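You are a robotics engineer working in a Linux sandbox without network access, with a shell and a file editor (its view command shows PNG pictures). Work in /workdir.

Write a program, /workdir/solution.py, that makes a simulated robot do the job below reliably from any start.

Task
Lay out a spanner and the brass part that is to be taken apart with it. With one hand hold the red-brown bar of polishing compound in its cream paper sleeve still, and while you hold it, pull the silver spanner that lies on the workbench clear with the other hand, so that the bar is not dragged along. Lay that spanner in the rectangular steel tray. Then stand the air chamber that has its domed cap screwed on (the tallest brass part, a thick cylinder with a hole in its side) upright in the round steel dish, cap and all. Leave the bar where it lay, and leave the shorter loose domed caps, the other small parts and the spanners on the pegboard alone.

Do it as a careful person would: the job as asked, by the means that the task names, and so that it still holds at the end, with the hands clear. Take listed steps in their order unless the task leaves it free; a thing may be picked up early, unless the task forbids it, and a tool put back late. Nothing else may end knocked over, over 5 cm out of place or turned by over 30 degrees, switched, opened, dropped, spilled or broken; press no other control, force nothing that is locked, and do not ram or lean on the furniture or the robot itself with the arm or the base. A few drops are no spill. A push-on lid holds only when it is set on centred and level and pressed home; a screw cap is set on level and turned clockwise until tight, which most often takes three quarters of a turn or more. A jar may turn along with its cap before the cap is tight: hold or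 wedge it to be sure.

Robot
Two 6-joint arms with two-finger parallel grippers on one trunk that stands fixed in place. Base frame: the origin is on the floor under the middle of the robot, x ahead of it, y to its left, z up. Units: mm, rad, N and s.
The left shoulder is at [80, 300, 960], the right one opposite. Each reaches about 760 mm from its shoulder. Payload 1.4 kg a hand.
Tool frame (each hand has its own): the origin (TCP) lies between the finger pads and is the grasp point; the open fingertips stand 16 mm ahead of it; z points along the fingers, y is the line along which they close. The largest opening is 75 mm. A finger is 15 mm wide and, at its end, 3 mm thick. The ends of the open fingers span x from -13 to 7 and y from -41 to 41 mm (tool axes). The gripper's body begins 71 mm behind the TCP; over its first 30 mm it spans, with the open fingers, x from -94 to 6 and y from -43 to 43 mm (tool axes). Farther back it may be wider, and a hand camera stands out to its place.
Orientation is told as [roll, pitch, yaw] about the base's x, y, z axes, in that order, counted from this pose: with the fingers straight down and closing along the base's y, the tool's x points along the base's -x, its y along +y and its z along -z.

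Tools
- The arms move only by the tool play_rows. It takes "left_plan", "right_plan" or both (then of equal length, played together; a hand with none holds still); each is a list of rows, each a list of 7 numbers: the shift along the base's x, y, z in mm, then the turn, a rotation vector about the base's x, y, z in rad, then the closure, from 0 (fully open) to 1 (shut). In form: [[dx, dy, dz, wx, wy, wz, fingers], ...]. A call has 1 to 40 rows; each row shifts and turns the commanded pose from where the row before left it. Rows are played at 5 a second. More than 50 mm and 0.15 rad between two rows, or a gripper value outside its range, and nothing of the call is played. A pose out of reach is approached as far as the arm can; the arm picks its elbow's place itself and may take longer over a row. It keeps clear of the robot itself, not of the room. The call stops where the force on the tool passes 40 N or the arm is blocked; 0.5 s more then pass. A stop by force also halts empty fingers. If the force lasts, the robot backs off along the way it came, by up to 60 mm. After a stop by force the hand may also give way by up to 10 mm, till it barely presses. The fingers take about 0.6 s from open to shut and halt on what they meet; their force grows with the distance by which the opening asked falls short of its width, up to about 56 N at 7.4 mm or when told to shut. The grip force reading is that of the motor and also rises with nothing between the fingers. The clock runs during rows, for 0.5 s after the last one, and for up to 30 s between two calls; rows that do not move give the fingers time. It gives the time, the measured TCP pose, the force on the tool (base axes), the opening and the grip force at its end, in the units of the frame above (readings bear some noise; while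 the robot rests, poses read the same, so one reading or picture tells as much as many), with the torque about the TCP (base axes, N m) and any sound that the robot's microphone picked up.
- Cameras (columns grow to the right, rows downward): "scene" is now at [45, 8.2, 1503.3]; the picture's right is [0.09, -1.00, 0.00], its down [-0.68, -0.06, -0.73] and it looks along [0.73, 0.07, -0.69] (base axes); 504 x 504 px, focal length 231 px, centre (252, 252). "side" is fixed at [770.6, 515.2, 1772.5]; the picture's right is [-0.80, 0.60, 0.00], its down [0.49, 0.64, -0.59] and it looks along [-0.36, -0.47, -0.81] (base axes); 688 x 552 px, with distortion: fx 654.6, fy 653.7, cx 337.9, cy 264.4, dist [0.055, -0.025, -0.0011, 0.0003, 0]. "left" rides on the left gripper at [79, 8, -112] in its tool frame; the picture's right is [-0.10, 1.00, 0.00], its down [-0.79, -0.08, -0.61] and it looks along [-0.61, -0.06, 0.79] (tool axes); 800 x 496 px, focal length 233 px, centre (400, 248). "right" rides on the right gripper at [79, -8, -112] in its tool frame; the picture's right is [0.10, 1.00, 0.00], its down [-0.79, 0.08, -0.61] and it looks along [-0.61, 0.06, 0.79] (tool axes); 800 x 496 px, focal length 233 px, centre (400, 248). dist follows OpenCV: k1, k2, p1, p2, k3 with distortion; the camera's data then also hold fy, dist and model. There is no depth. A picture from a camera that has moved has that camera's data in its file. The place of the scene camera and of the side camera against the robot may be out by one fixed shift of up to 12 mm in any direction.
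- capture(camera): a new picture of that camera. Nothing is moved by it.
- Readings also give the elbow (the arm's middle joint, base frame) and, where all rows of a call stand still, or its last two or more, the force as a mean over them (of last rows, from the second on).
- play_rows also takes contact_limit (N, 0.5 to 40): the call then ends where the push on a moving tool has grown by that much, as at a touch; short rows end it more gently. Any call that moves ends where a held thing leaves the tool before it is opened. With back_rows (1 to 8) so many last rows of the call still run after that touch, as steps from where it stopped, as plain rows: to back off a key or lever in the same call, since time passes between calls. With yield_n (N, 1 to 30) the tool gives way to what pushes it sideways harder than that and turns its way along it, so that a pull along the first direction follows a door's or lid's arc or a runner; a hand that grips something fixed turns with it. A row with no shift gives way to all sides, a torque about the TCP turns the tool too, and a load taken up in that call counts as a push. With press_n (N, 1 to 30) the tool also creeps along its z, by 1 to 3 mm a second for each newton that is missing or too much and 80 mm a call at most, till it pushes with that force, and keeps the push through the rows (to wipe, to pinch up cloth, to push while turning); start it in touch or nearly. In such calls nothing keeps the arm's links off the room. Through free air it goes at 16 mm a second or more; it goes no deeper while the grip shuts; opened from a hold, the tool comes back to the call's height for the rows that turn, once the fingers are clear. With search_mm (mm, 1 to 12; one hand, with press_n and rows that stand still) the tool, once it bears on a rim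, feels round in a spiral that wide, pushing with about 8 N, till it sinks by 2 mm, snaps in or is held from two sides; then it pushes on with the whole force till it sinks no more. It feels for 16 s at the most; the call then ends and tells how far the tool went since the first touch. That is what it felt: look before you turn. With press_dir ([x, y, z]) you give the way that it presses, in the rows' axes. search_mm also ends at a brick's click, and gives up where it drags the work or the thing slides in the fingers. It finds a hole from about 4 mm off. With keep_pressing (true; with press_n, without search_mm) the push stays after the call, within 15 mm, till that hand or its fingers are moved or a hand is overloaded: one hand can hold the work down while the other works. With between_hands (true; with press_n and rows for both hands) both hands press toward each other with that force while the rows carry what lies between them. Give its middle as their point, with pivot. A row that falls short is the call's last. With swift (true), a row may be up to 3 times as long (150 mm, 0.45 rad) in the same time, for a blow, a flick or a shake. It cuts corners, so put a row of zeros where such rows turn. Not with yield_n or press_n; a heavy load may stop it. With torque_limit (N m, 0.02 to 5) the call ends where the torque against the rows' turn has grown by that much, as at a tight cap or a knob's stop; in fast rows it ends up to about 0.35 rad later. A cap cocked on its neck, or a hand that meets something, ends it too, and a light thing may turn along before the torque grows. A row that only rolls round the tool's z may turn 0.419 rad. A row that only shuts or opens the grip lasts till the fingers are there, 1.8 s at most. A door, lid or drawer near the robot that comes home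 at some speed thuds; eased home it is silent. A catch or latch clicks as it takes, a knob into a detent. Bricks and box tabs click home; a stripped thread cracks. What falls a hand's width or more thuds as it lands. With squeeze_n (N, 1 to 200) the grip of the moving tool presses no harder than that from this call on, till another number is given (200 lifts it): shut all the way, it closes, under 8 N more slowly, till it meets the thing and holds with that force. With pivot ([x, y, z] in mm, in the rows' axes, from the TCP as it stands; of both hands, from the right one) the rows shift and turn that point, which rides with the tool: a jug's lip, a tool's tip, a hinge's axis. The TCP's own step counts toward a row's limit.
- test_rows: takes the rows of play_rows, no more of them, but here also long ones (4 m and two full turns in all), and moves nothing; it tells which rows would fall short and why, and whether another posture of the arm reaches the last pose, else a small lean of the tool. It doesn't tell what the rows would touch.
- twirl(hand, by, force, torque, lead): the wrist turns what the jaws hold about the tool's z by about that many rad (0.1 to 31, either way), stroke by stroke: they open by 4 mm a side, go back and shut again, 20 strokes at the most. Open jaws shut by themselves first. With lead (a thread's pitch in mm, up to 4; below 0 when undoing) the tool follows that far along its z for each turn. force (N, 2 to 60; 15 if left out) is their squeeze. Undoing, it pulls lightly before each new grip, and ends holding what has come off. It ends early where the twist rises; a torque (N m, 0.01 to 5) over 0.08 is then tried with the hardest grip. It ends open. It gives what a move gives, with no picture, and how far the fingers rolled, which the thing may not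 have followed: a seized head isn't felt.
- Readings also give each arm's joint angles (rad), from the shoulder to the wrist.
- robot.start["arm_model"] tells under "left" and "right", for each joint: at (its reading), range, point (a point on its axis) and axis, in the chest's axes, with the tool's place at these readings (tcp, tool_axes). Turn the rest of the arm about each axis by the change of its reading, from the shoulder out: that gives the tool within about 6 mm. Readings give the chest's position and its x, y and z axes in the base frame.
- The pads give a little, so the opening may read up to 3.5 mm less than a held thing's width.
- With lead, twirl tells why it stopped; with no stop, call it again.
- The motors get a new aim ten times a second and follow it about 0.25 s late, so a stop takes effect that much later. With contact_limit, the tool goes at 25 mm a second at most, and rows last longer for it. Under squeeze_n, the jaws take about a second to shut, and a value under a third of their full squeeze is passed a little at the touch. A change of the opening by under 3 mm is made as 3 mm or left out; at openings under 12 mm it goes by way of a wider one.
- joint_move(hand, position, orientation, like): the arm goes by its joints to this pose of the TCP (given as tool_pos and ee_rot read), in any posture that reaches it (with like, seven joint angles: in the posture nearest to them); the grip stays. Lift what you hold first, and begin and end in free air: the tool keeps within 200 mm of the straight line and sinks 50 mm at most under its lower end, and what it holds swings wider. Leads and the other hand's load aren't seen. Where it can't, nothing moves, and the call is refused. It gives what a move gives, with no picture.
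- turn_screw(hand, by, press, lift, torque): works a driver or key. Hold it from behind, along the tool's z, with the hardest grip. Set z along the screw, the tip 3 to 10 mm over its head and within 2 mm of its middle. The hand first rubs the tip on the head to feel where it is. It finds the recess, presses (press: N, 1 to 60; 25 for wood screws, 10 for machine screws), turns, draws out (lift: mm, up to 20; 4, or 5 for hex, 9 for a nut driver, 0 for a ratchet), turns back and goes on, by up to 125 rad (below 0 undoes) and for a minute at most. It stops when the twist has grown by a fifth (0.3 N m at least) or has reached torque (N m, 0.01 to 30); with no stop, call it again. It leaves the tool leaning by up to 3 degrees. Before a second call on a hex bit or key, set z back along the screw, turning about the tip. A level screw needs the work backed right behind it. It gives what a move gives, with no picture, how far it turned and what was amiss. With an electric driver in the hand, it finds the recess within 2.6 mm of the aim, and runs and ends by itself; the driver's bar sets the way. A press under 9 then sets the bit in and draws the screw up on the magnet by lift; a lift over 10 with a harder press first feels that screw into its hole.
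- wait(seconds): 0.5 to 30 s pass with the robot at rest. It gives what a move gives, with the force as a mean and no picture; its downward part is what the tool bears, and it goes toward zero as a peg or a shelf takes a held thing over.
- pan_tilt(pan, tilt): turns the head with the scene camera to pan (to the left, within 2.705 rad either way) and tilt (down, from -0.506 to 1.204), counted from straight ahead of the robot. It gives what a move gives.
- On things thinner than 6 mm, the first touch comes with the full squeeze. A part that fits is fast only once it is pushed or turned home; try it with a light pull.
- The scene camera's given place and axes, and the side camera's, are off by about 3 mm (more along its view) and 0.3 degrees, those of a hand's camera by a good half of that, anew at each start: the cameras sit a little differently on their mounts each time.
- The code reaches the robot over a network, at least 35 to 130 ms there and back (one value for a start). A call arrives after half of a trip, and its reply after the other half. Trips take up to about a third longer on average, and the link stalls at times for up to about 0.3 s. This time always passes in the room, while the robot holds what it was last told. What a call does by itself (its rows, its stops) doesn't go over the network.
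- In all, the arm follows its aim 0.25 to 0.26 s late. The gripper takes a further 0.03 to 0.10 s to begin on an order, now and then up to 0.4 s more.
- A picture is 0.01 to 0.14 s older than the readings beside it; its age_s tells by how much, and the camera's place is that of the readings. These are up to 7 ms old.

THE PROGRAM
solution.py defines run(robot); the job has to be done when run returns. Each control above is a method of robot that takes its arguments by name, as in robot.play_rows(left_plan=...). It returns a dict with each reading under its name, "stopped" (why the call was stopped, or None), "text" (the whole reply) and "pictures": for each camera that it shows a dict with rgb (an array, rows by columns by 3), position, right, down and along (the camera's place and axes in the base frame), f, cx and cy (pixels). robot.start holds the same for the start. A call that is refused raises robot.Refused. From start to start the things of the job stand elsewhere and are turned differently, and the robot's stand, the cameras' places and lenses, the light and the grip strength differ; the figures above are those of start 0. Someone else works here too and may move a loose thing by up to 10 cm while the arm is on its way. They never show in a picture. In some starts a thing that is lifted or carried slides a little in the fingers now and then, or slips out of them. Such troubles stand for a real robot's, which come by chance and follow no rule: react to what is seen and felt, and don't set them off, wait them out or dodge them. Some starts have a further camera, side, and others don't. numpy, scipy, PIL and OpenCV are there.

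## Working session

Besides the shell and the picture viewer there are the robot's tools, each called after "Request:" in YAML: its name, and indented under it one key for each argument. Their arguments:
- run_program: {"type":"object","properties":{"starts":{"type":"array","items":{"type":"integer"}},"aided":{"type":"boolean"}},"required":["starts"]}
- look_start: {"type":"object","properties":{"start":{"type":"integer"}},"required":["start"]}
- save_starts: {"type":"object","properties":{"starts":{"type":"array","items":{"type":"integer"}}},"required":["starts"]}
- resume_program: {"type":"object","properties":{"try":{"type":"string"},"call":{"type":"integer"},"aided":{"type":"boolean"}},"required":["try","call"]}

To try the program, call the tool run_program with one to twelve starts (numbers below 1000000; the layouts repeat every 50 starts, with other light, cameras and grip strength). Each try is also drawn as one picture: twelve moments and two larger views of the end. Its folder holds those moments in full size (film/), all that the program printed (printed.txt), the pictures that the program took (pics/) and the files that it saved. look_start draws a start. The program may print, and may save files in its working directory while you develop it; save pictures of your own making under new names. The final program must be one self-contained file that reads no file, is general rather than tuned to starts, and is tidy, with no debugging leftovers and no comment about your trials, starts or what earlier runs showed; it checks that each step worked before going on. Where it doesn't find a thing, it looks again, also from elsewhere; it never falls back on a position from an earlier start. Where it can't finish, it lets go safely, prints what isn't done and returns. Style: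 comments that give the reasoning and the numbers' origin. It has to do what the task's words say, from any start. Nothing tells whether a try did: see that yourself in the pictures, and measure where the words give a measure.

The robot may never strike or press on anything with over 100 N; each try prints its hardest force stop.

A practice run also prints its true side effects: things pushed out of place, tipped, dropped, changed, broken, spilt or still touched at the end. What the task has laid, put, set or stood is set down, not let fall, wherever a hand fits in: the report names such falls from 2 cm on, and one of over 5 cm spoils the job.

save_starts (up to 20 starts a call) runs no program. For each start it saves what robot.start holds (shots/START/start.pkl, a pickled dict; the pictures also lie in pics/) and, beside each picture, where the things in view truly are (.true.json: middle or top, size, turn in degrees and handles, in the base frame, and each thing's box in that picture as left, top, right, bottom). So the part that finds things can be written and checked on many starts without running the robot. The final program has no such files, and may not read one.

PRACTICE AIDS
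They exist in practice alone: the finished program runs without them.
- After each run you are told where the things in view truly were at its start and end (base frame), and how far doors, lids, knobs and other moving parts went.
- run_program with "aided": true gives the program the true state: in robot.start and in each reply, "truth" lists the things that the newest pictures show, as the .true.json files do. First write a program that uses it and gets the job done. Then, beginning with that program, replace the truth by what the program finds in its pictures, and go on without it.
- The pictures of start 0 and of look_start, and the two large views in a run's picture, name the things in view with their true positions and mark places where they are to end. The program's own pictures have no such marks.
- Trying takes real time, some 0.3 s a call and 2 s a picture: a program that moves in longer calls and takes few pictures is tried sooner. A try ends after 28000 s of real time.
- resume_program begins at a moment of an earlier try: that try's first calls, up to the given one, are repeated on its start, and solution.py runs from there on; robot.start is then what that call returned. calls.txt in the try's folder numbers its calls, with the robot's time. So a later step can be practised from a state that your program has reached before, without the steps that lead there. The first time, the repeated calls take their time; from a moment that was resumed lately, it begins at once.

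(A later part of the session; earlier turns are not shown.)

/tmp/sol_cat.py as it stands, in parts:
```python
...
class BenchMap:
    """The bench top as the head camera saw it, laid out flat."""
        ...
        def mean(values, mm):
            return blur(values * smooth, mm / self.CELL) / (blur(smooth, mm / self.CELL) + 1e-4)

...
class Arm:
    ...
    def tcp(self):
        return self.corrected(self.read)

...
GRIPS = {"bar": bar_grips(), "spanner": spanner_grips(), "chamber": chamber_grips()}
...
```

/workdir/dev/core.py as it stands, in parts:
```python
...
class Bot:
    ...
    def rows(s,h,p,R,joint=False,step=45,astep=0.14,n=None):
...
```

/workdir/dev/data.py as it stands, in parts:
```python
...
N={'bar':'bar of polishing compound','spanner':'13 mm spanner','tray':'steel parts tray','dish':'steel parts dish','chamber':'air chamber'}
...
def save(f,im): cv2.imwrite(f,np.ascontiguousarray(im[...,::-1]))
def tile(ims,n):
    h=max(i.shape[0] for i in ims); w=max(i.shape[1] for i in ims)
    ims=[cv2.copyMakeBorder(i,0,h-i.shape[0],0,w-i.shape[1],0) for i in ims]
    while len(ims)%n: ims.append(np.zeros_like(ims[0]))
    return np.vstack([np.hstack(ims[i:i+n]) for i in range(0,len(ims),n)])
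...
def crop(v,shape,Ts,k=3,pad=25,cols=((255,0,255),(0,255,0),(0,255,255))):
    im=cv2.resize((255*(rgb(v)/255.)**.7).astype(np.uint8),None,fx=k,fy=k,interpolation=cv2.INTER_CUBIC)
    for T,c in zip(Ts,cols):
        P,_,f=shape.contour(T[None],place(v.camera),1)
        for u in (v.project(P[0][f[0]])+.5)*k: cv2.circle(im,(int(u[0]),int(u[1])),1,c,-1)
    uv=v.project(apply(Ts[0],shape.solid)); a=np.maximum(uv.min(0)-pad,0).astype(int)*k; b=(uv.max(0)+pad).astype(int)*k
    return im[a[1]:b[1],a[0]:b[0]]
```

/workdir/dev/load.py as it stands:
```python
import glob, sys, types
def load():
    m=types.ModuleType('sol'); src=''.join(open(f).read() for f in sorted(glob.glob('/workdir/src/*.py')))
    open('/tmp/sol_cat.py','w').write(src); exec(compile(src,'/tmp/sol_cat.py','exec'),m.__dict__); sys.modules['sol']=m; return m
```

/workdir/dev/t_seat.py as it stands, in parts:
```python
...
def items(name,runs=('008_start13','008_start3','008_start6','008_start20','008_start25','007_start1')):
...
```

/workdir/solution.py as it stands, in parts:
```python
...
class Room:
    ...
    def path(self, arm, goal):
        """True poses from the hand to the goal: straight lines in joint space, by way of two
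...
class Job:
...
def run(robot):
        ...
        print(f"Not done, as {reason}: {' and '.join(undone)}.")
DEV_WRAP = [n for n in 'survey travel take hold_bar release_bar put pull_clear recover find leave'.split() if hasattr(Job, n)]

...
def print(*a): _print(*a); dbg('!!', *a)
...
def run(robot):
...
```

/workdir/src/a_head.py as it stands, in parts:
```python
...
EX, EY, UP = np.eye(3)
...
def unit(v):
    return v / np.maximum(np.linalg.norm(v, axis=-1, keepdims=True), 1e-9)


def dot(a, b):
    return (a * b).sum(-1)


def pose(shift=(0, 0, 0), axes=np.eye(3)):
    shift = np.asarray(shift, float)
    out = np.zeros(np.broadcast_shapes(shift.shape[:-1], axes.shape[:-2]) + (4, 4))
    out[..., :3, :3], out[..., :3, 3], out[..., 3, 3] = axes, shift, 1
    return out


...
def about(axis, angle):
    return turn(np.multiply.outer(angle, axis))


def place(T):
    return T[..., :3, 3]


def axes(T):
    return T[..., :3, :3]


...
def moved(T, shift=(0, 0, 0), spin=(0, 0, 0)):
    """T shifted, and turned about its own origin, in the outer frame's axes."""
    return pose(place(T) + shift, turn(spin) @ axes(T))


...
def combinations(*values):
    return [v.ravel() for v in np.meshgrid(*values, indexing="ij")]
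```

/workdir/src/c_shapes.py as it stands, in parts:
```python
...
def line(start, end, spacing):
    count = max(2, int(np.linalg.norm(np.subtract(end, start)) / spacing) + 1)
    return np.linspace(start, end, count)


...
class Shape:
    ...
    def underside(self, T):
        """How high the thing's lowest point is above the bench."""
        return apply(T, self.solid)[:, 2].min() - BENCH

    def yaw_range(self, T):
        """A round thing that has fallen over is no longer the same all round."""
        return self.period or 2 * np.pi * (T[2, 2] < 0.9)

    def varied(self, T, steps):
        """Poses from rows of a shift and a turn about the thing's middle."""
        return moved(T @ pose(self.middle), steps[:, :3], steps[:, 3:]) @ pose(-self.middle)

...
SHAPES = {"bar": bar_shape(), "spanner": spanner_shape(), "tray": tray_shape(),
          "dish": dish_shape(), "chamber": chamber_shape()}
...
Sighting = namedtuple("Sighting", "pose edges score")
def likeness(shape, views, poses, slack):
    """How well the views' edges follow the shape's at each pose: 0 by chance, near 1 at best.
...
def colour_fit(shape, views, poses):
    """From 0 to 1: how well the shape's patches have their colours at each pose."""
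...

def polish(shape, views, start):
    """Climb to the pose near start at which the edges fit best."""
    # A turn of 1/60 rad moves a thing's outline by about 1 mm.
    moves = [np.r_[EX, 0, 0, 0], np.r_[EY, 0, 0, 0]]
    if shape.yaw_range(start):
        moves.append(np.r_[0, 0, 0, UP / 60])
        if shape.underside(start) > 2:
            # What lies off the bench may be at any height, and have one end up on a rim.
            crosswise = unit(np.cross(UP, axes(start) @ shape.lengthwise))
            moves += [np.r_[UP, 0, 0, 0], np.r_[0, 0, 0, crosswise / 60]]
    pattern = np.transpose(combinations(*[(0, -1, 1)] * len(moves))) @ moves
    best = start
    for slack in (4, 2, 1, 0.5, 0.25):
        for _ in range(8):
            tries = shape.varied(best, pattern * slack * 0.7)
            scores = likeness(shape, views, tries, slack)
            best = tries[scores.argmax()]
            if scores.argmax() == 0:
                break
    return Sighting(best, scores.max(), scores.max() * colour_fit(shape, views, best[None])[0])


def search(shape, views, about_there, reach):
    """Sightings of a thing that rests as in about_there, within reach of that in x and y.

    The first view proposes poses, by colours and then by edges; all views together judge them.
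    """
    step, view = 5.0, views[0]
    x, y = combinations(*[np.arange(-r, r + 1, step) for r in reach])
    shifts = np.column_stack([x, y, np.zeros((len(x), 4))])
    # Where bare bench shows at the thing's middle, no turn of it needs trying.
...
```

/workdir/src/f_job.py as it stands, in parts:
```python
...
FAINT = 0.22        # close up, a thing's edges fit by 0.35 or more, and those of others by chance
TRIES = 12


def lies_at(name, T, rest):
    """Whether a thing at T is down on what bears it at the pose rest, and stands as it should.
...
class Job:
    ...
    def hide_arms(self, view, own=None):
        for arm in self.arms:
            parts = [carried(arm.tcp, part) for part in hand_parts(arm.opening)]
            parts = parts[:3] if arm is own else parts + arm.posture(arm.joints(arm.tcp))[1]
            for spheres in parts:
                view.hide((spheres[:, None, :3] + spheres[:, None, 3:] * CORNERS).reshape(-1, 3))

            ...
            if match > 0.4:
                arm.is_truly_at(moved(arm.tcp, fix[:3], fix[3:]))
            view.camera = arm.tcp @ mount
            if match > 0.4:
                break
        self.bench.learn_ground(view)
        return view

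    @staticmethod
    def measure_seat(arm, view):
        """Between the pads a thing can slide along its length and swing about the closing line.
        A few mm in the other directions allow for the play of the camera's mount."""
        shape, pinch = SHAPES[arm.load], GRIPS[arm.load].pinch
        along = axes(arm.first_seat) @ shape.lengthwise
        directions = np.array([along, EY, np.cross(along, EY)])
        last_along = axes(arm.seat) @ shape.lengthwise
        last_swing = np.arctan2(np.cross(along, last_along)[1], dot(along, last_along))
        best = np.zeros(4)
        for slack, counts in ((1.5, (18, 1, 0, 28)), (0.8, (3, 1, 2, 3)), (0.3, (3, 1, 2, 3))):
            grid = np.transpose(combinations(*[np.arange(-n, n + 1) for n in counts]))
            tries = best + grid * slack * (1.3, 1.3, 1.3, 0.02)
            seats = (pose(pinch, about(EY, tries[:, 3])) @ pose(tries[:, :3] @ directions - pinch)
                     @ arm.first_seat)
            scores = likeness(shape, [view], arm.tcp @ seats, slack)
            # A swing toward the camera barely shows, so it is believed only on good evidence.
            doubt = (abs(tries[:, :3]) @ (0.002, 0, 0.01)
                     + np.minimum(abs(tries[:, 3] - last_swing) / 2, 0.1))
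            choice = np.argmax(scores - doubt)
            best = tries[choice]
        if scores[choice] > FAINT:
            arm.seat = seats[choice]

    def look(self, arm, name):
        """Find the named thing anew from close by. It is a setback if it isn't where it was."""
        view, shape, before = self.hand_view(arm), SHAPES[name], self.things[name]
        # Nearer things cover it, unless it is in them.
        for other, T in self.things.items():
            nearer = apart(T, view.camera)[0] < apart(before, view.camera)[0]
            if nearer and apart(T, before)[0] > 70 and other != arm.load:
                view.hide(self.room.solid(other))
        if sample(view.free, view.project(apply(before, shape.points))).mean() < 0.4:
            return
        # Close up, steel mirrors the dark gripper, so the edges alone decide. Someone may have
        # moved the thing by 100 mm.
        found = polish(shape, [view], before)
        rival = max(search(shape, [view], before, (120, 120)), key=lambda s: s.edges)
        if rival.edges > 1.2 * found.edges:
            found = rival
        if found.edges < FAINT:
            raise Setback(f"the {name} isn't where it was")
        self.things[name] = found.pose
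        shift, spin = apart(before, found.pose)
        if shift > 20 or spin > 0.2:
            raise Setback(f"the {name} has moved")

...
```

View /tmp/o.png

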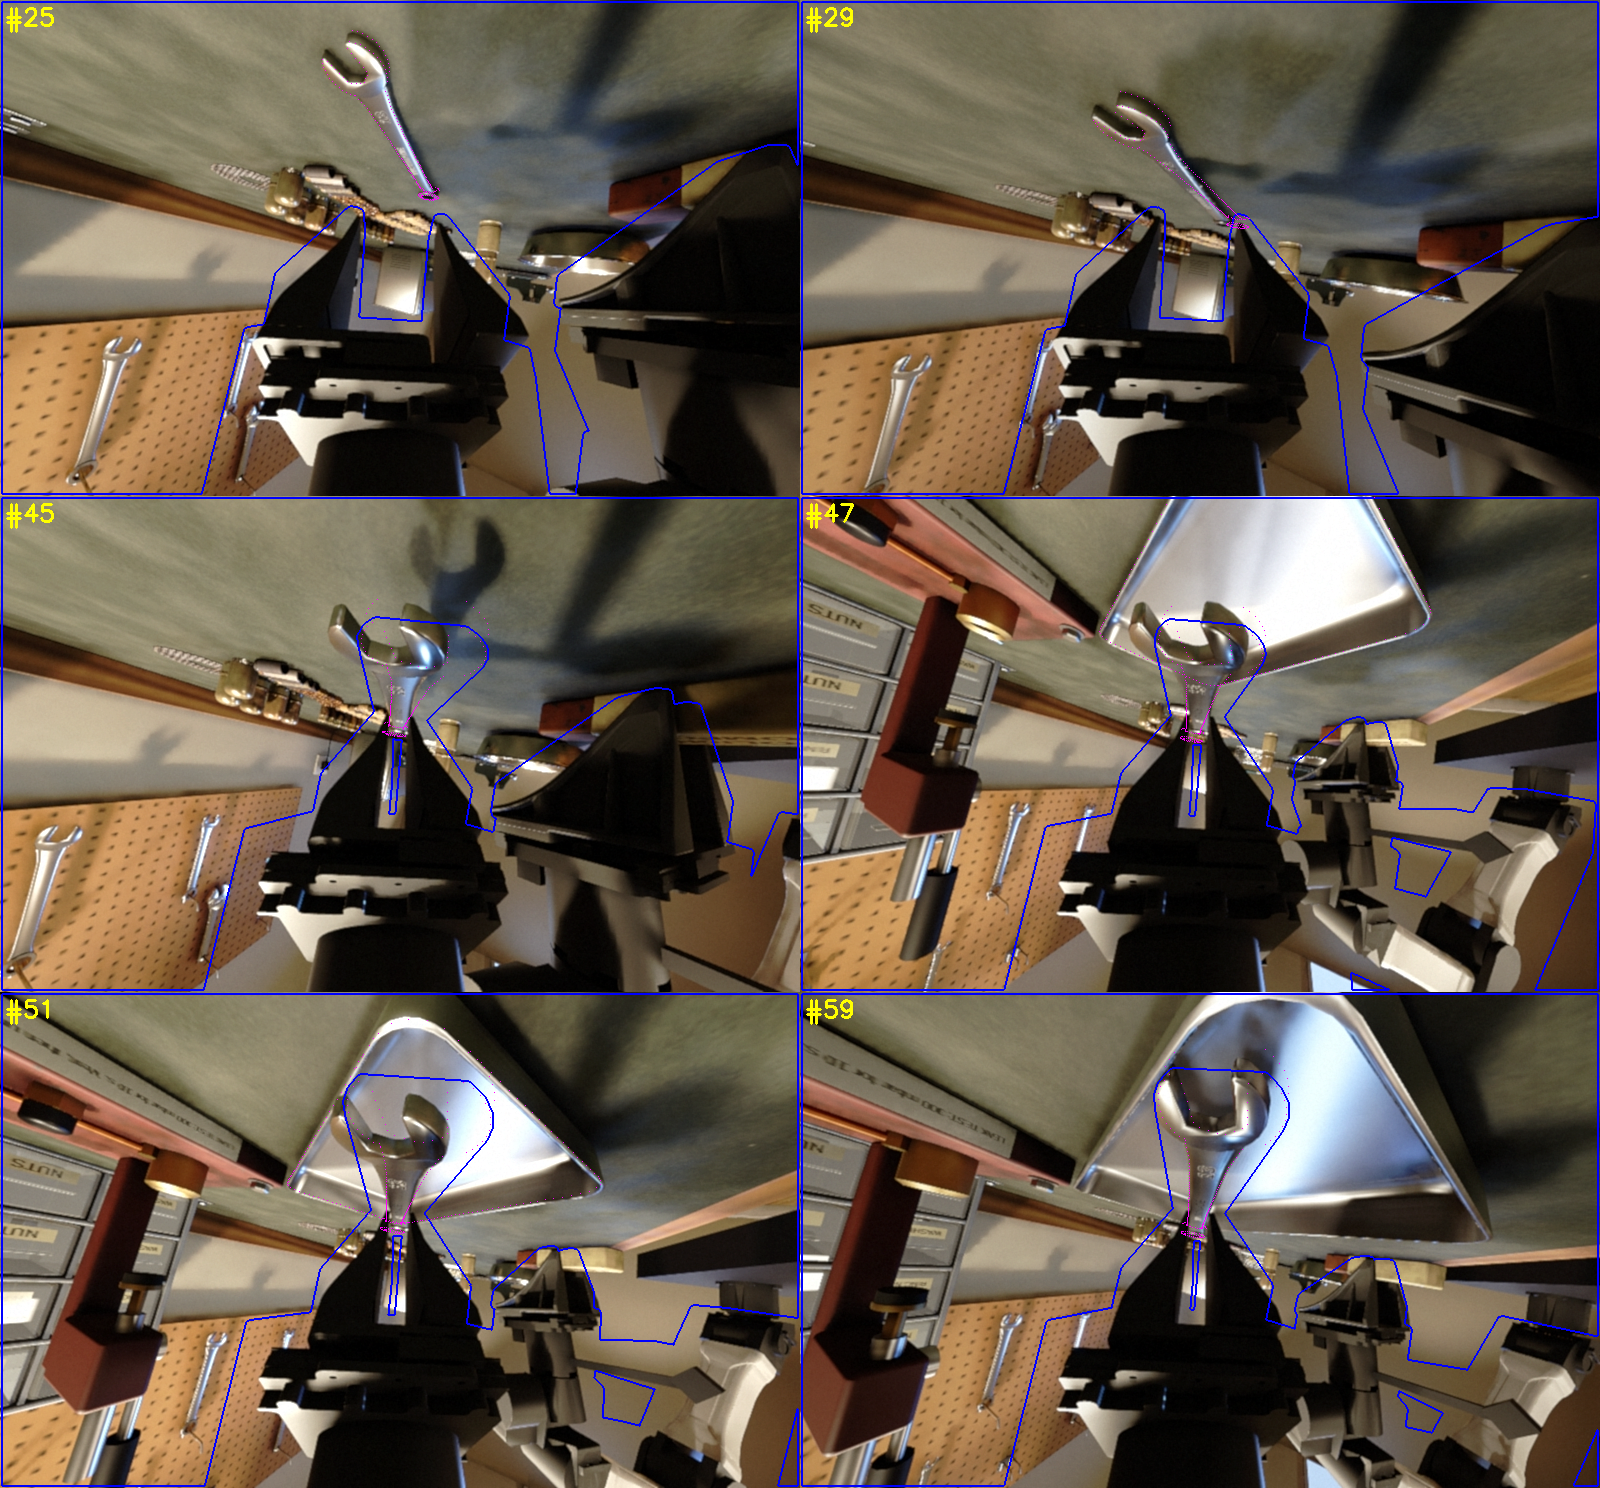

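```bash
cd /workdir; ls runs/013_start10 | head -30; cat dev/data.py | head -60; cp solution.py /tmp/sol_013.py; python - <<'E'
import pickle,numpy as np
c=pickle.load(open('runs/013_start10/calls.pkl','rb'))
for i,(n,k,r) in enumerate(c[:70]):
    for t in r.get('truth') or []:
        if t['name']=='steel parts tray': print(i,n,k if n=='capture' else '',t['centre'],t['yaw'])
print([t for t in c[0][2]['truth']][:2])
E
```

```text
calls.pkl
calls.txt
film
film.png
log.txt
pics
printed.txt
solution.py
v009.png
v010.png
v013.png
v017.png
v025.png
v029.png
v045.png
v047.png
v051.png
v059.png
v063.png
v064.png
v066.png
v072.png
v080.png
v085.png
v092.png
v093.png
v096.png
v101.png
v108.png
v110.png
import sys,time,pickle,json; sys.path.insert(0,'/workdir/dev')
from load import load; load()
from sol import *
np.set_printoptions(precision=2,suppress=True,linewidth=190)
N={'bar':'bar of polishing compound','spanner':'13 mm spanner','tray':'steel parts tray','dish':'steel parts dish','chamber':'air chamber'}
def truth(s):
    T={}
    for c in ('scene','left','right','side'):
        try:
            for t in json.load(open(f'/workdir/shots/{s%50}/pics/000_{c}.true.json'))['things']: T.setdefault(t['name'],t)
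        except FileNotFoundError: pass
    out={}
    for n,k in N.items():
        t=T.get(k) or T.get({'tray':'parts tray','dish':'dish'}.get(n)); c=t.get('centre') or t['top']
        out[n]=pose((c[0],c[1],BENCH),about(UP,np.radians(t['yaw'])))
    return out
def save(f,im): cv2.imwrite(f,np.ascontiguousarray(im[...,::-1]))
def tile(ims,n):
    h=max(i.shape[0] for i in ims); w=max(i.shape[1] for i in ims)
    ims=[cv2.copyMakeBorder(i,0,h-i.shape[0],0,w-i.shape[1],0) for i in ims]
    while len(ims)%n: ims.append(np.zeros_like(ims[0]))
    return np.vstack([np.hstack(ims[i:i+n]) for i in range(0,len(ims),n)])
def rgb(v): return np.clip(np.exp(v.log)-8,0,255).astype(np.uint8)
def draw(im,v,shape,T,col=(255,0,255),k=1):
    P,_,f=shape.contour(T[None],place(v.camera),1)
    for u in (v.project(P[0][f[0]])+.5)*k:
        if 0<=u[0]<im.shape[1] and 0<=u[1]<im.shape[0]: im[int(u[1]),int(u[0])]=col
def views(s):
    L=pickle.load(open(f'/workdir/runs/005_start{s}/log.pkl','rb'))
    v0=View(L[0]); v0.tag='scene'; M=BenchMap(v0); out=[v0]
    for c in L[2:]:
        v=View(c); v.tag=c['tag']; v.cam=c['cam']; m=np.ones(v.free.shape,np.uint8)
        cv2.fillPoly(m,[np.array([[335,200],[350,200],[350,330],[455,330],[455,200],[475,200],[600,320],[530,496],[280,496],[200,330]])],0); v.free*=m
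        v.fix,v.match=M.register(v,np.array(c['read'][c['cam']+'_tool_pos'])); out.append(v)
    return M,out
import glob
def runviews(run):
    d=glob.glob('/workdir/runs/'+run+'*')[0]; C=pickle.load(open(d+'/calls.pkl','rb')); out={}
    for r in pickle.load(open(d+'/views.pkl','rb')):
        rep=C[r['n']][2]; cam=C[r['n']][1]['camera']; v=View(rep['pictures'][cam]); v.as_read=v.camera; v.camera=r['camera']; v.free=np.float32(r['free']); v.tcp=r['tcp']; v.held=r['held']; v.found=r['found']; v.truth={t['name']:t for t in rep.get('truth') or []}; v.cam=cam; v.n=r['n']; out[r['n']]=v
    return C,out
def crop(v,shape,Ts,k=3,pad=25,cols=((255,0,255),(0,255,0),(0,255,255))):
    im=cv2.resize((255*(rgb(v)/255.)**.7).astype(np.uint8),None,fx=k,fy=k,interpolation=cv2.INTER_CUBIC)
    for T,c in zip(Ts,cols):
        P,_,f=shape.contour(T[None],place(v.camera),1)
        for u in (v.project(P[0][f[0]])+.5)*k: cv2.circle(im,(int(u[0]),int(u[1])),1,c,-1)
    uv=v.project(apply(Ts[0],shape.solid)); a=np.maximum(uv.min(0)-pad,0).astype(int)*k; b=(uv.max(0)+pad).astype(int)*k
    return im[a[1]:b[1],a[0]:b[0]]
0 start  [540.0, -236.0, 891.0] 36.0
1 play_rows  [540.0, -236.0, 891.0] 36.0
2 play_rows  [540.0, -236.0, 891.0] 36.0
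3 play_rows  [540.0, -236.0, 891.0] 36.0
8 play_rows  [540.0, -236.0, 891.0] 36.0
9 capture {'camera': 'left'} [540.0, -236.0, 891.0] 36.0
10 capture {'camera': 'right'} [540.0, -236.0, 891.0] 36.0
11 play_rows  [540.0, -236.0, 891.0] 36.0
12 play_rows  [540.0, -236.0, 891.0] 36.0
13 capture {'camera': 'left'} [540.0, -236.0, 891.0] 36.0
14 play_rows  [540.0, -236.0, 891.0] 36.0
15 play_rows  [540.0, -236.0, 891.0] 36.0
16 play_rows  [540.0, -236.0, 891.0] 36.0
17 capture {'camera': 'left'} [540.0, -236.0, 891.0] 36.0
18 play_rows  [540.0, -236.0, 891.0] 36.0
19 play_rows  [540.0, -236.0, 891.0] 36.0
20 play_rows  [540.0, -236.0, 891.0] 36.0
21 play_rows  [540.0, -236.0, 891.0] 36.0
22 play_rows  [540.0, -236.0, 891.0] 36.0
23 play_rows  [540.0, -236.0, 891.0] 36.0
43 play_rows  [543.0, -234.0, 891.0] 34.0
44 play_rows  [543.0, -234.0, 891.0] 34.0
45 capture {'camera': 'right'} [543.0, -234.0, 891.0] 34.0
46 play_rows  [543.0, -234.0, 891.0] 34.0
47 capture {'camera': 'right'} [543.0, -234.0, 891.0] 34.0
48 play_rows  [543.0, -234.0, 891.0] 34.0
49 play_rows  [543.0, -234.0, 891.0] 34.0
50 play_rows  [543.0, -234.0, 891.0] 34.0
51 capture {'camera': 'right'} [543.0, -234.0, 891.0] 34.0
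52 play_rows  [543.0, -234.0, 891.0] 34.0
53 play_rows  [543.0, -234.0, 891.0] 34.0
54 play_rows  [543.0, -234.0, 891.0] 34.0
55 play_rows  [543.0, -234.0, 891.0] 34.0
56 play_rows  [543.0, -234.0, 891.0] 34.0
57 play_rows  [543.0, -234.0, 891.0] 34.0
58 play_rows  [543.0, -234.0, 891.0] 34.0
59 capture {'camera': 'right'} [543.0, -234.0, 891.0] 34.0
60 play_rows  [543.0, -234.0, 891.0] 34.0
61 play_rows  [543.0, -234.0, 891.0] 34.0
62 capture {'camera': 'scene'} [543.0, -234.0, 891.0] 34.0
63 capture {'camera': 'right'} [543.0, -234.0, 891.0] 34.0
64 capture {'camera': 'right'} [543.0, -234.0, 891.0] 34.0
65 play_rows  [543.0, -234.0, 891.0] 34.0
66 capture {'camera': 'right'} [543.0, -234.0, 891.0] 34.0
67 play_rows  [543.0, -234.0, 891.0] 34.0
68 play_rows  [543.0, -234.0, 891.0] 34.0
69 play_rows  [543.0, -234.0, 891.0] 34.0
[{'name': 'bar of polishing compound', 'centre': [407.0, 21.0, 893.0], 'size': [120.0, 36.0, 26.0], 'yaw': 44.0, 'tilt': 0, 'foot_top_z': [880.0, 906.0]}, {'name': '13 mm spanner', 'centre': [599.0, -7.0, 884.0], 'size': [174.0, 30.0, 9.0], 'yaw': -94.0, 'tilt': 1, 'foot_top_z': [878.0, 889.0], 'handles': [[598.0, -8.0, 884.0]]}]
```

```bash
cd /workdir; cat dev/load.py; cat > dev/replay.py <<'E'
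# replay.py RUN... : re-run each run's own solution against its recorded replies; dump the state before each hand view
import sys,os,glob,pickle,copy,types,io,contextlib,numpy as np
def replay(d):
    src=open(d+'/solution.py').read().split('DEV_WRAP =')[0]
    m=types.ModuleType('m'); exec(src,m.__dict__)
    C=pickle.load(open(d+'/calls.pkl','rb')); st=dict(i=0); out=[]
    class R:
        start=C[0][2]
        class Refused(Exception): pass
        def __getattr__(s,n):
            def g(**k):
                st['i']+=1; c=C[st['i']]; assert c[0]==n,(st['i'],c[0],n); return c[2]
            return g
    hv=m.Job.hand_view; lk=m.Job.look
    def snap(job): return dict(things=copy.deepcopy(job.things),arms={a.hand:{k:copy.deepcopy(getattr(a,k)) for k in 'shift spin read opening load seat first_seat'.split()} for a in job.arms})
    def hv2(job,arm):
        s=dict(n=st['i']+1,hand=arm.hand,before=snap(job),name=st.pop('name',None)); v=hv(job,arm); s['after']=snap(job); out.append(s); st['job']=job; return v
    def lk2(job,arm,name): st['name']=name; return lk(job,arm,name)
    m.Job.hand_view=hv2; m.Job.look=lk2
    with contextlib.redirect_stdout(io.StringIO()): m.run(R())
    pickle.dump(out,open(d+'/states.pkl','wb')); print(d,len(out),st['i'],len(C))
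for a in sys.argv[1:]:
    for d in sorted(glob.glob('/workdir/runs/'+a+'*')):
        if not os.path.exists(d+'/states.pkl'): replay(d)
E
export OMP_NUM_THREADS=1 OPENBLAS_NUM_THREADS=1; (timeout 560 python dev/replay.py 012 013_start0 013_start10 & timeout 560 python dev/replay.py 013_start13 013_start17 013_start23; wait) 2>&1 | tail
```

```text
import glob, sys, types
def load():
    m=types.ModuleType('sol'); src=''.join(open(f).read() for f in sorted(glob.glob('/workdir/src/*.py')))
    open('/tmp/sol_cat.py','w').write(src); exec(compile(src,'/tmp/sol_cat.py','exec'),m.__dict__); sys.modules['sol']=m; return m
/workdir/runs/012_start12 27 141 142
/workdir/runs/013_start0 20 108 109
/workdir/runs/013_start10 25 125 126
/workdir/runs/013_start13 29 154 155
/workdir/runs/013_start17 27 137 138
/workdir/runs/013_start23 23 136 137
```

```bash
cd /workdir; python - <<'E'
import re
s=open('src/c_shapes.py').read()
old=s[s.index('def polish('):s.index('def search(')]
new='''def climb(merit, best, moves, slacks):
    """Pattern search for the row of numbers with the highest merit(rows, slack)."""
    pattern = np.transpose(combinations(*[(0, -1, 1)] * len(moves))) @ moves
    for slack in slacks:
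        for _ in range(8):
            tries = best + pattern * slack * 0.7
            choice = merit(tries, slack).argmax()
            best = tries[choice]
            if choice == 0:
                break
    return best


def polish(shape, views, start, doubt=0.0):
    """The pose near start at which the edges fit best, less that doubt for each mm away."""
    # A turn of 1/60 rad moves a thing's outline by about 1 mm.
    moves = [np.r_[EX, 0, 0, 0], np.r_[EY, 0, 0, 0]]
    if shape.yaw_range(start):
        moves.append(np.r_[0, 0, 0, UP / 60])
        if shape.underside(start) > 2:
            # What lies off the bench may be at any height, and have one end up on a rim.
            crosswise = unit(np.cross(UP, axes(start) @ shape.lengthwise))
            moves += [np.r_[UP, 0, 0, 0], np.r_[0, 0, 0, crosswise / 60]]

    def merit(steps, slack):
        return (likeness(shape, views, shape.varied(start, steps), slack)
                - doubt * np.linalg.norm(steps[:, :3], axis=1))

    best = shape.varied(start, climb(merit, np.zeros(6), moves, (4, 2, 1, 0.5, 0.25))[None])
    edges = likeness(shape, views, best, 0.25)[0]
    return Sighting(best[0], edges, edges * colour_fit(shape, views, best)[0])


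'''
s=s.replace(old,new); open('src/c_shapes.py','w').write(s)
s=open('src/f_job.py').read()
old=s[s.index('    @staticmethod\n    def measure_seat'):s.index('    def look(self')]
new='''    @staticmethod
    def measure_seat(arm, view):
        """Between the pads a thing can slide along its length and swing about the closing line.
        In the other directions it sits only a few mm or degrees from where it was aimed at."""
        shape, pinch = SHAPES[arm.load], GRIPS[arm.load].pinch
        along = axes(arm.first_seat) @ shape.lengthwise
        directions = np.array([along, EY, np.cross(along, EY)])
        last_along = axes(arm.seat) @ shape.lengthwise
        last_swing = np.arctan2(np.cross(along, last_along)[1], dot(along, last_along))

        def seats(rows):
            turned = pose(pinch, about(EY, rows[:, 3]) @ about(directions[2], rows[:, 4]))
            return turned @ pose(rows[:, :3] @ directions - pinch) @ arm.first_seat

        def merit(rows, slack):
            # A swing toward the camera barely shows, so it is believed only on good evidence.
            doubt = abs(rows) @ DOUBT + np.minimum(abs(rows[:, 3] - last_swing) / 2, 0.1)
            return likeness(shape, [view], arm.tcp @ seats(rows), slack) - doubt

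        grid = np.transpose(combinations(np.arange(-36, 37, 2), [0], [0],
                                         np.linspace(-0.84, 0.84, 57), (-0.07, 0, 0.07)))
        starts = grid[np.argsort(merit(grid, 1.5))[-STARTS:]]
        moves = np.diag([1.5, 1, 1.5, 0.025, 0.025])
        best = np.array([climb(merit, start, moves, (1.5, 0.8, 0.3)) for start in starts])
        seat = seats(best)[merit(best, 0.3).argmax()]
        if likeness(shape, [view], (arm.tcp @ seat)[None], 0.3)[0] > FAINT:
            arm.seat = seat

'''
s=s.replace(old,new).replace("TRIES = 12\n","TRIES = 12\nDOUBT = (0.002, 0.005, 0.005, 0, 0.5)\nSTARTS = 1\n"); open('src/f_job.py','w').write(s)
E
cat > dev/states.py <<'E'
from data import *
import sol,copy
def runs(*pats):
    for p in pats:
        for d in sorted(glob.glob('/workdir/runs/'+p+'*')):
            if glob.glob(d+'/states.pkl'): yield Run(d)
class Run:
    def __init__(s,d):
        s.d=d; s.tag=d.split('/')[-1]; s.C=pickle.load(open(d+'/calls.pkl','rb')); s.S=pickle.load(open(d+'/states.pkl','rb'))
        class R:
            start=s.C[0][2]
            def capture(_,camera): return s.C[s.n][2]
        s.job=Job(R()); s.n=next(i for i,c in enumerate(s.C) if c[0]=='capture'); s.scene=s.job.capture('scene'); s.job.bench=BenchMap(s.scene)
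        T0={}
        for c in s.C[:s.S[2]['n']]:
            for t in c[2].get('truth') or []: T0.setdefault(t['name'],t)
        th=s.S[2]['before']['things']; s.marks=[(np.array(T0[N[n]]['centre'][:2]),place(th[n])[:2]-T0[N[n]]['centre'][:2]) for n in th if N[n] in T0]
    def offset(s,p):
        w=np.array([1/(np.linalg.norm(a-p[:2])**2+60**2) for a,_ in s.marks]); return np.r_[w@np.array([b for _,b in s.marks])/w.sum(),0]
    def set(s,st,when='before'):
        s.n=st['n']; s.job.things.clear(); s.job.things.update(copy.deepcopy(st[when]['things']))
        for a in s.job.arms: a.__dict__.update(copy.deepcopy(st[when]['arms'][a.hand]))
        return next(a for a in s.job.arms if a.hand==st['hand'])
    def true(s,name):
        for i in range(s.n,-1,-1):
            for t in s.C[i][2].get('truth') or []:
                if t['name']==N[name]: return t
    def err(s,name,T):
        t=s.true(name); c=np.array(t['centre']); loc={'chamber':21,'spanner':4,'bar':13,'tray':11,'dish':21}[name]
        e=(T@[0,0,loc,1])[:3]-c-s.offset(c)
        per=np.degrees(SHAPES[name].period); dy=(np.degrees(np.arctan2(T[1,0],T[0,0]))-t['yaw']+per/2)%per-per/2 if per else 0
        return np.r_[e,dy,np.degrees(np.arccos(min(1,T[2,2])))-t['tilt']]
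E
cat > dev/t_seat2.py <<'E'
from states import *
import sys
np.set_printoptions(precision=0,suppress=True,formatter={'float':lambda x:'%4.0f'%x})
cfg=eval(sys.argv[1]); pats=sys.argv[2:] or ['012','013']
E={}
for R in runs(*pats):
    last={}
    for st in R.S:
        arm=R.set(st,'after')
        if not arm.load: continue
        old=arm.seat; first=arm.first_seat
        v=R.job.capture(arm.hand); v.camera=arm.tcp@np.linalg.inv(arm.read)@v.camera; R.job.hide_arms(v,arm)
        sc=lambda:likeness(SHAPES[arm.load],[v],(arm.tcp@arm.seat)[None],.3)[0]
        row=[(R.err(arm.load,arm.tcp@old),sc())]
        for i,(sol.DOUBT,sol.STARTS) in enumerate(cfg):
            k=(i,first.tobytes()); arm.seat=last.get(k,first); t=time.time(); Job.measure_seat(arm,v); last[k]=arm.seat; row.append((R.err(arm.load,arm.tcp@arm.seat),sc()))
        E.setdefault(arm.load,[]).append([np.r_[np.hypot(*e[:2]),abs(e[2:]),s] for e,s in row])
        if max(np.hypot(*e[:2]) for e,s in row)>7 or max(abs(e[3:]).max() for e,s in row)>3.5: print(R.tag[4:],st['n'],arm.load[:2],*['%s %.2f'%r for r in row])
np.set_printoptions(precision=2,formatter={})
for n,e in E.items(): print(n,len(e)); print(np.sqrt((np.array(e)**2).mean(0)))
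print(time.time()-t)
E
cd dev; export OMP_NUM_THREADS=1 OPENBLAS_NUM_THREADS=1; timeout 560 python t_seat2.py "[((.002,.005,.005,0,.5),1),((.002,.005,.005,0,.5),6),((.002,.005,.01,0,.5),6)]"
```

```text
start12 136 ch [  -8   -4   -0    0   -1] 0.28 [  -8   -4   -0    0   -1] 0.29 [  -8   -4   -0    0   -1] 0.29 [  -8   -4    0    0   -1] 0.28
start0 46 sp [   2    0    2   -0    1] 0.46 [ -18   10    4   -0    0] 0.42 [  -6    4    3   -0    0] 0.47 [  -6    4    3   -0    0] 0.47
start10 45 sp [  -2   -1    2   -5    1] 0.09 [   0    2    2    1    1] 0.36 [   1    6    1    1    1] 0.40 [   1    5    1    1    1] 0.39
start10 47 sp [   5    4    2   -4    3] 0.23 [   3    5    3    1    2] 0.38 [   2    1    2    1    0] 0.35 [   2    4    3    1    2] 0.38
start10 51 sp [  -3  -10    4   -5   -1] 0.25 [   2    1    2    1   -1] 0.41 [   1    1    2    1   -0] 0.41 [   1    1    2    1   -1] 0.42
start13 112 ch [   6   -5    0    0    0] 0.24 [   3   -1    1    0    0] 0.29 [   3   -1    1    0    0] 0.29 [   8   -5    1    0    1] 0.25
start13 114 ch [  10   10    3    0    1] 0.24 [  12   10    4    0    2] 0.35 [  12   10    4    0    2] 0.35 [  11    9    4    0    2] 0.35
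start13 118 ch [  11   15   -5    0   -2] 0.28 [  12   15   -4    0   -0] 0.29 [  12   15   -4    0   -0] 0.29 [  12   15   -4    0    0] 0.30
start13 124 ch [   8   10    2    0   -1] 0.33 [   7   10    2    0    0] 0.33 [   7   10    2    0    0] 0.33 [   8   11    2    0    1] 0.31
start13 128 ch [   8   10    3    0   -1] 0.12 [  12   15   -5    0   -1] 0.26 [  12   15   -4    0   -1] 0.29 [   8   11    3    0    1] 0.10
start13 130 ch [  10   13   -4    0   -1] 0.23 [  13   15   -5    0   -1] 0.29 [  12    8    3    0   -0] 0.35 [  12   15   -4    0    1] 0.28
start13 132 ch [  14  -14  -12    0   -3] 0.26 [  14  -14  -16    0   -2] 0.28 [  14  -15  -13    0   -2] 0.28 [  14  -13  -13    0   -2] 0.29
start13 136 ch [  15  -11  -11    0   -5] 0.19 [  16  -12  -11    0   -3] 0.24 [  16  -12  -11    0   -3] 0.24 [  15  -10  -11    0   -3] 0.20
start13 148 ch [   7  -15   -7    0   -1] -0.02 [   8  -16   -8    0    0] -0.02 [   9  -16   -8    0   -0] -0.02 [   8  -14   -7    0   -2] -0.00
start17 132 ch [   7   -1   -5    0   -1] 0.36 [   8   -2   -6    0   -1] 0.37 [   8   -1   -5    0   -1] 0.36 [   8   -1   -5    0   -1] 0.35
spanner 37
[[4.12 2.34 1.61 1.31 0.45]
 [4.65 1.96 0.89 0.97 0.5 ]
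 [3.46 1.81 0.86 0.89 0.51]
 [3.34 1.97 0.91 1.01 0.5 ]]
chamber 29
[[ 9.22  3.83  0.    1.45  0.32]
 [10.03  4.46  0.    1.44  0.34]
 [ 9.77  4.04  0.    1.48  0.35]
 [ 9.53  3.97  0.    1.43  0.33]]
0.2740018367767334
```

```bash
cd /workdir/dev; cat > /tmp/a.py <<'E'
from states import *
R=next(runs('013_start13')); ims=[]
for st in R.S:
    if st['n'] not in (102,112,114,118): continue
    arm=R.set(st,'after'); v=R.job.capture(arm.hand); v.camera=arm.tcp@np.linalg.inv(arm.read)@v.camera; R.job.hide_arms(v,arm)
    T=arm.tcp@arm.seat if arm.load else R.S[R.S.index(st)+1]['before']['things']['chamber']; e=R.err('chamber',T); T2=moved(T,-e[:3])
    print(st['n'],e,[likeness(SHAPES['chamber'],[v],t[None],.3) for t in (T,T2)], place(np.linalg.inv(arm.tcp)@T@pose(30*UP)),place(np.linalg.inv(arm.tcp)@T2@pose(30*UP)), R.offset(place(T)))
    ims.append(crop(v,SHAPES['chamber'],[T,T2],k=4,pad=15))
save('/tmp/o.png',tile(ims,4))
E
PYTHONPATH=. python /tmp/a.py
```

```text
Traceback (most recent call last):
  File "/tmp/a.py", line 1, in <module>
    from states import *
  File "/workdir/dev/states.py", line 1, in <module>
    from data import *
  File "/workdir/dev/data.py", line 2, in <module>
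    from load import load; load()
                           ~~~~^^
  File "/workdir/dev/load.py", line 4, in load
    open('/tmp/sol_cat.py','w').write(src); exec(compile(src,'/tmp/sol_cat.py','exec'),m.__dict__); sys.modules['sol']=m; return m
                                            ~~~~^^^^^^^^^^^^^^^^^^^^^^^^^^^^^^^^^^^^^^^^^^^^^^^^^^
  File "/tmp/sol_cat.py", line 10, in <module>
    import cv2
ModuleNotFoundError: No module named 'cv2'
```

View /tmp/o.png

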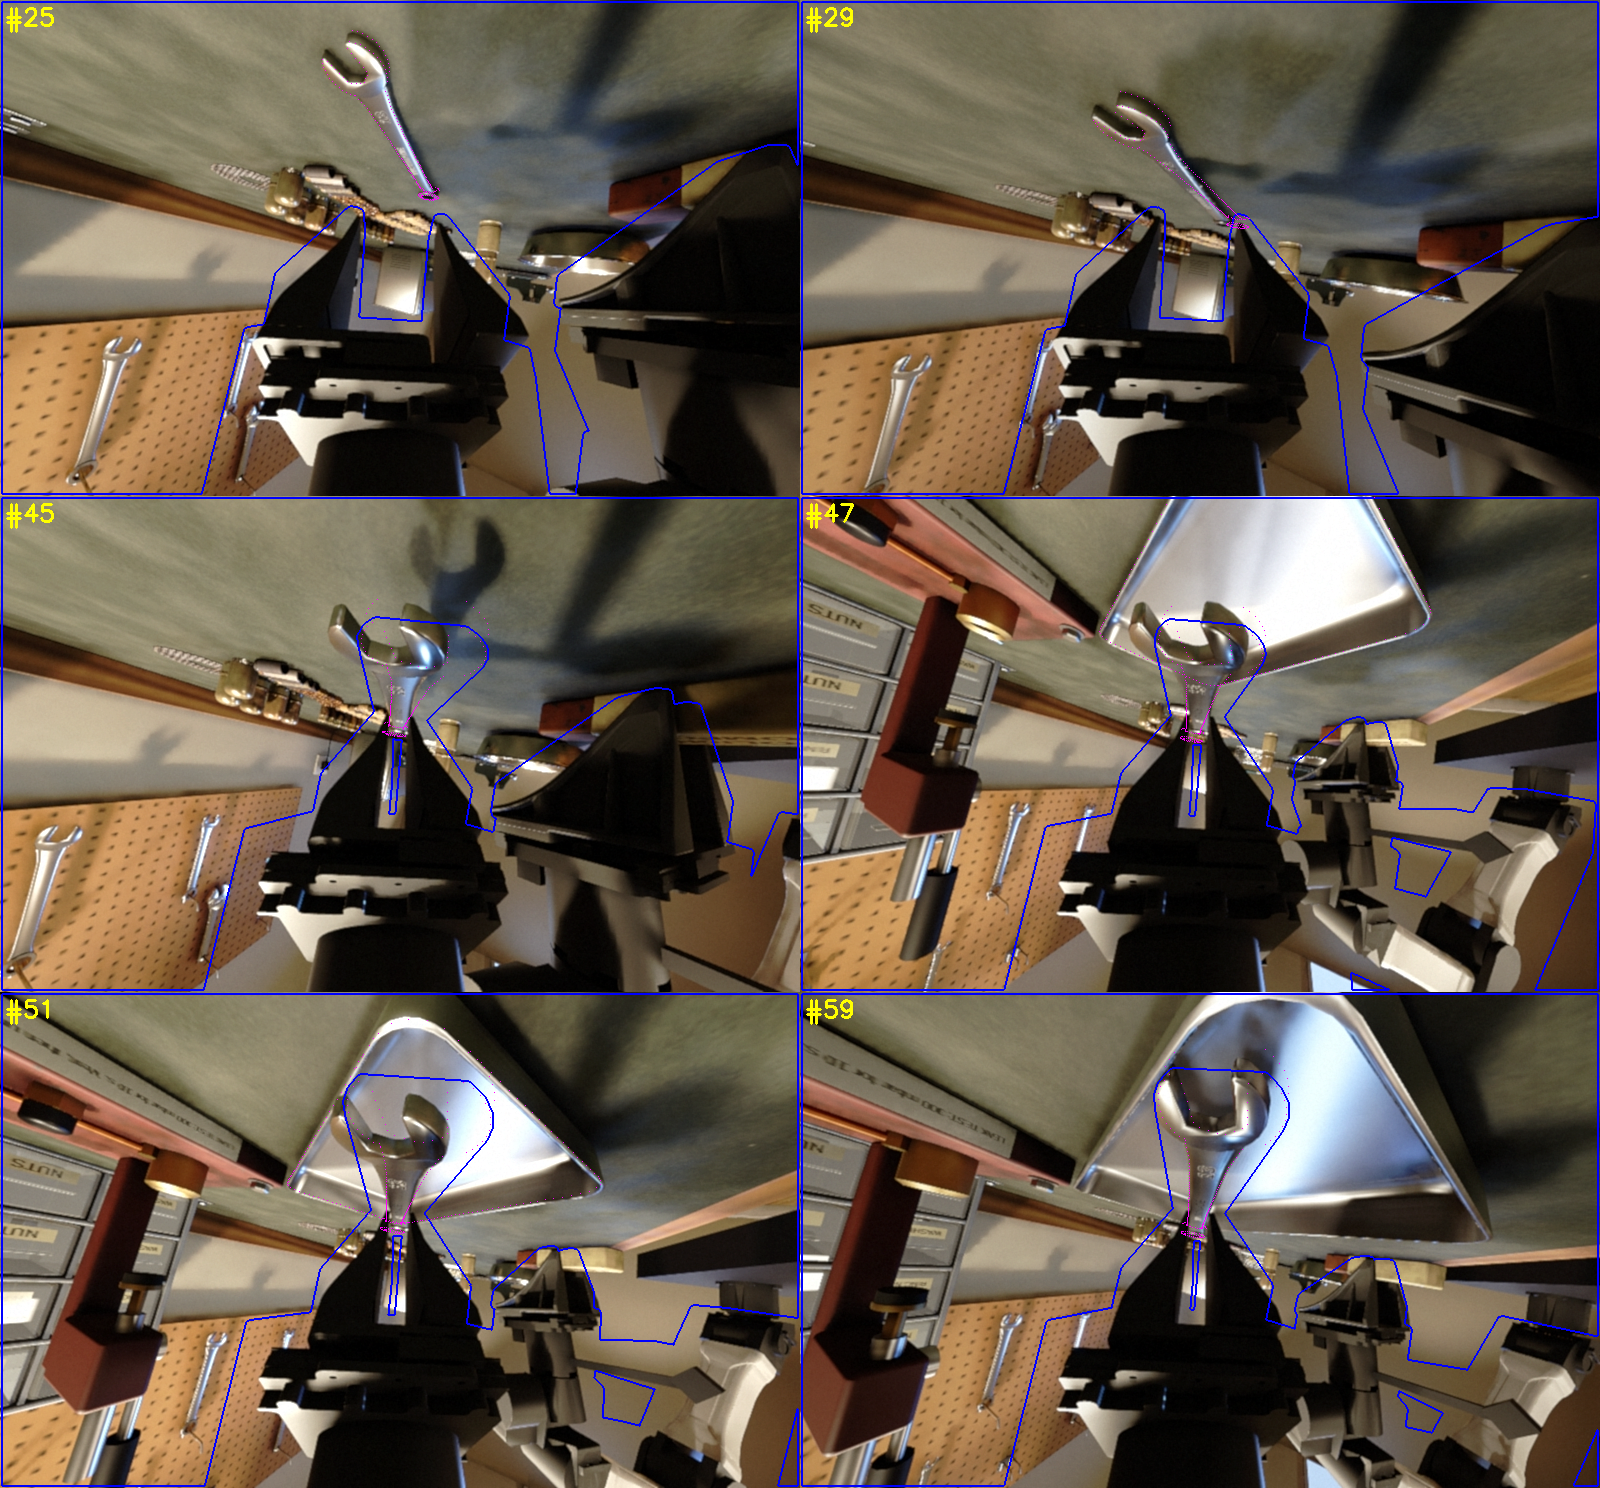

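```bash
cd /workdir/dev; cp /tmp/a.py a_.py; python a_.py
```

```text
102 [ 7.52 -3.42  0.    0.    0.  ] [array([0.3]), array([0.22])] [ 1.71  1.48 26.4 ] [ 6.98  0.62 20.09] [ 6.51 -3.78  0.  ]
112 [ 6.39 -5.1   0.22  0.    0.24] [array([0.24]), array([0.24])] [-6.38 -1.43 -2.09] [-1.   -0.19 -8.12] [ 6.51 -3.78  0.  ]
114 [10.49  9.91  3.31  0.    0.69] [array([0.24]), array([0.18])] [-7.78 -3.38 -1.56] [  2.97   0.38 -11.02] [ 6.81 -2.5   0.  ]
118 [10.74 15.36 -4.87  0.   -1.83] [array([0.28]), array([0.15])] [-3.69 -2.99  4.79] [  4.01  -1.28 -12.89] [ 6.84 -2.41  0.  ]
```

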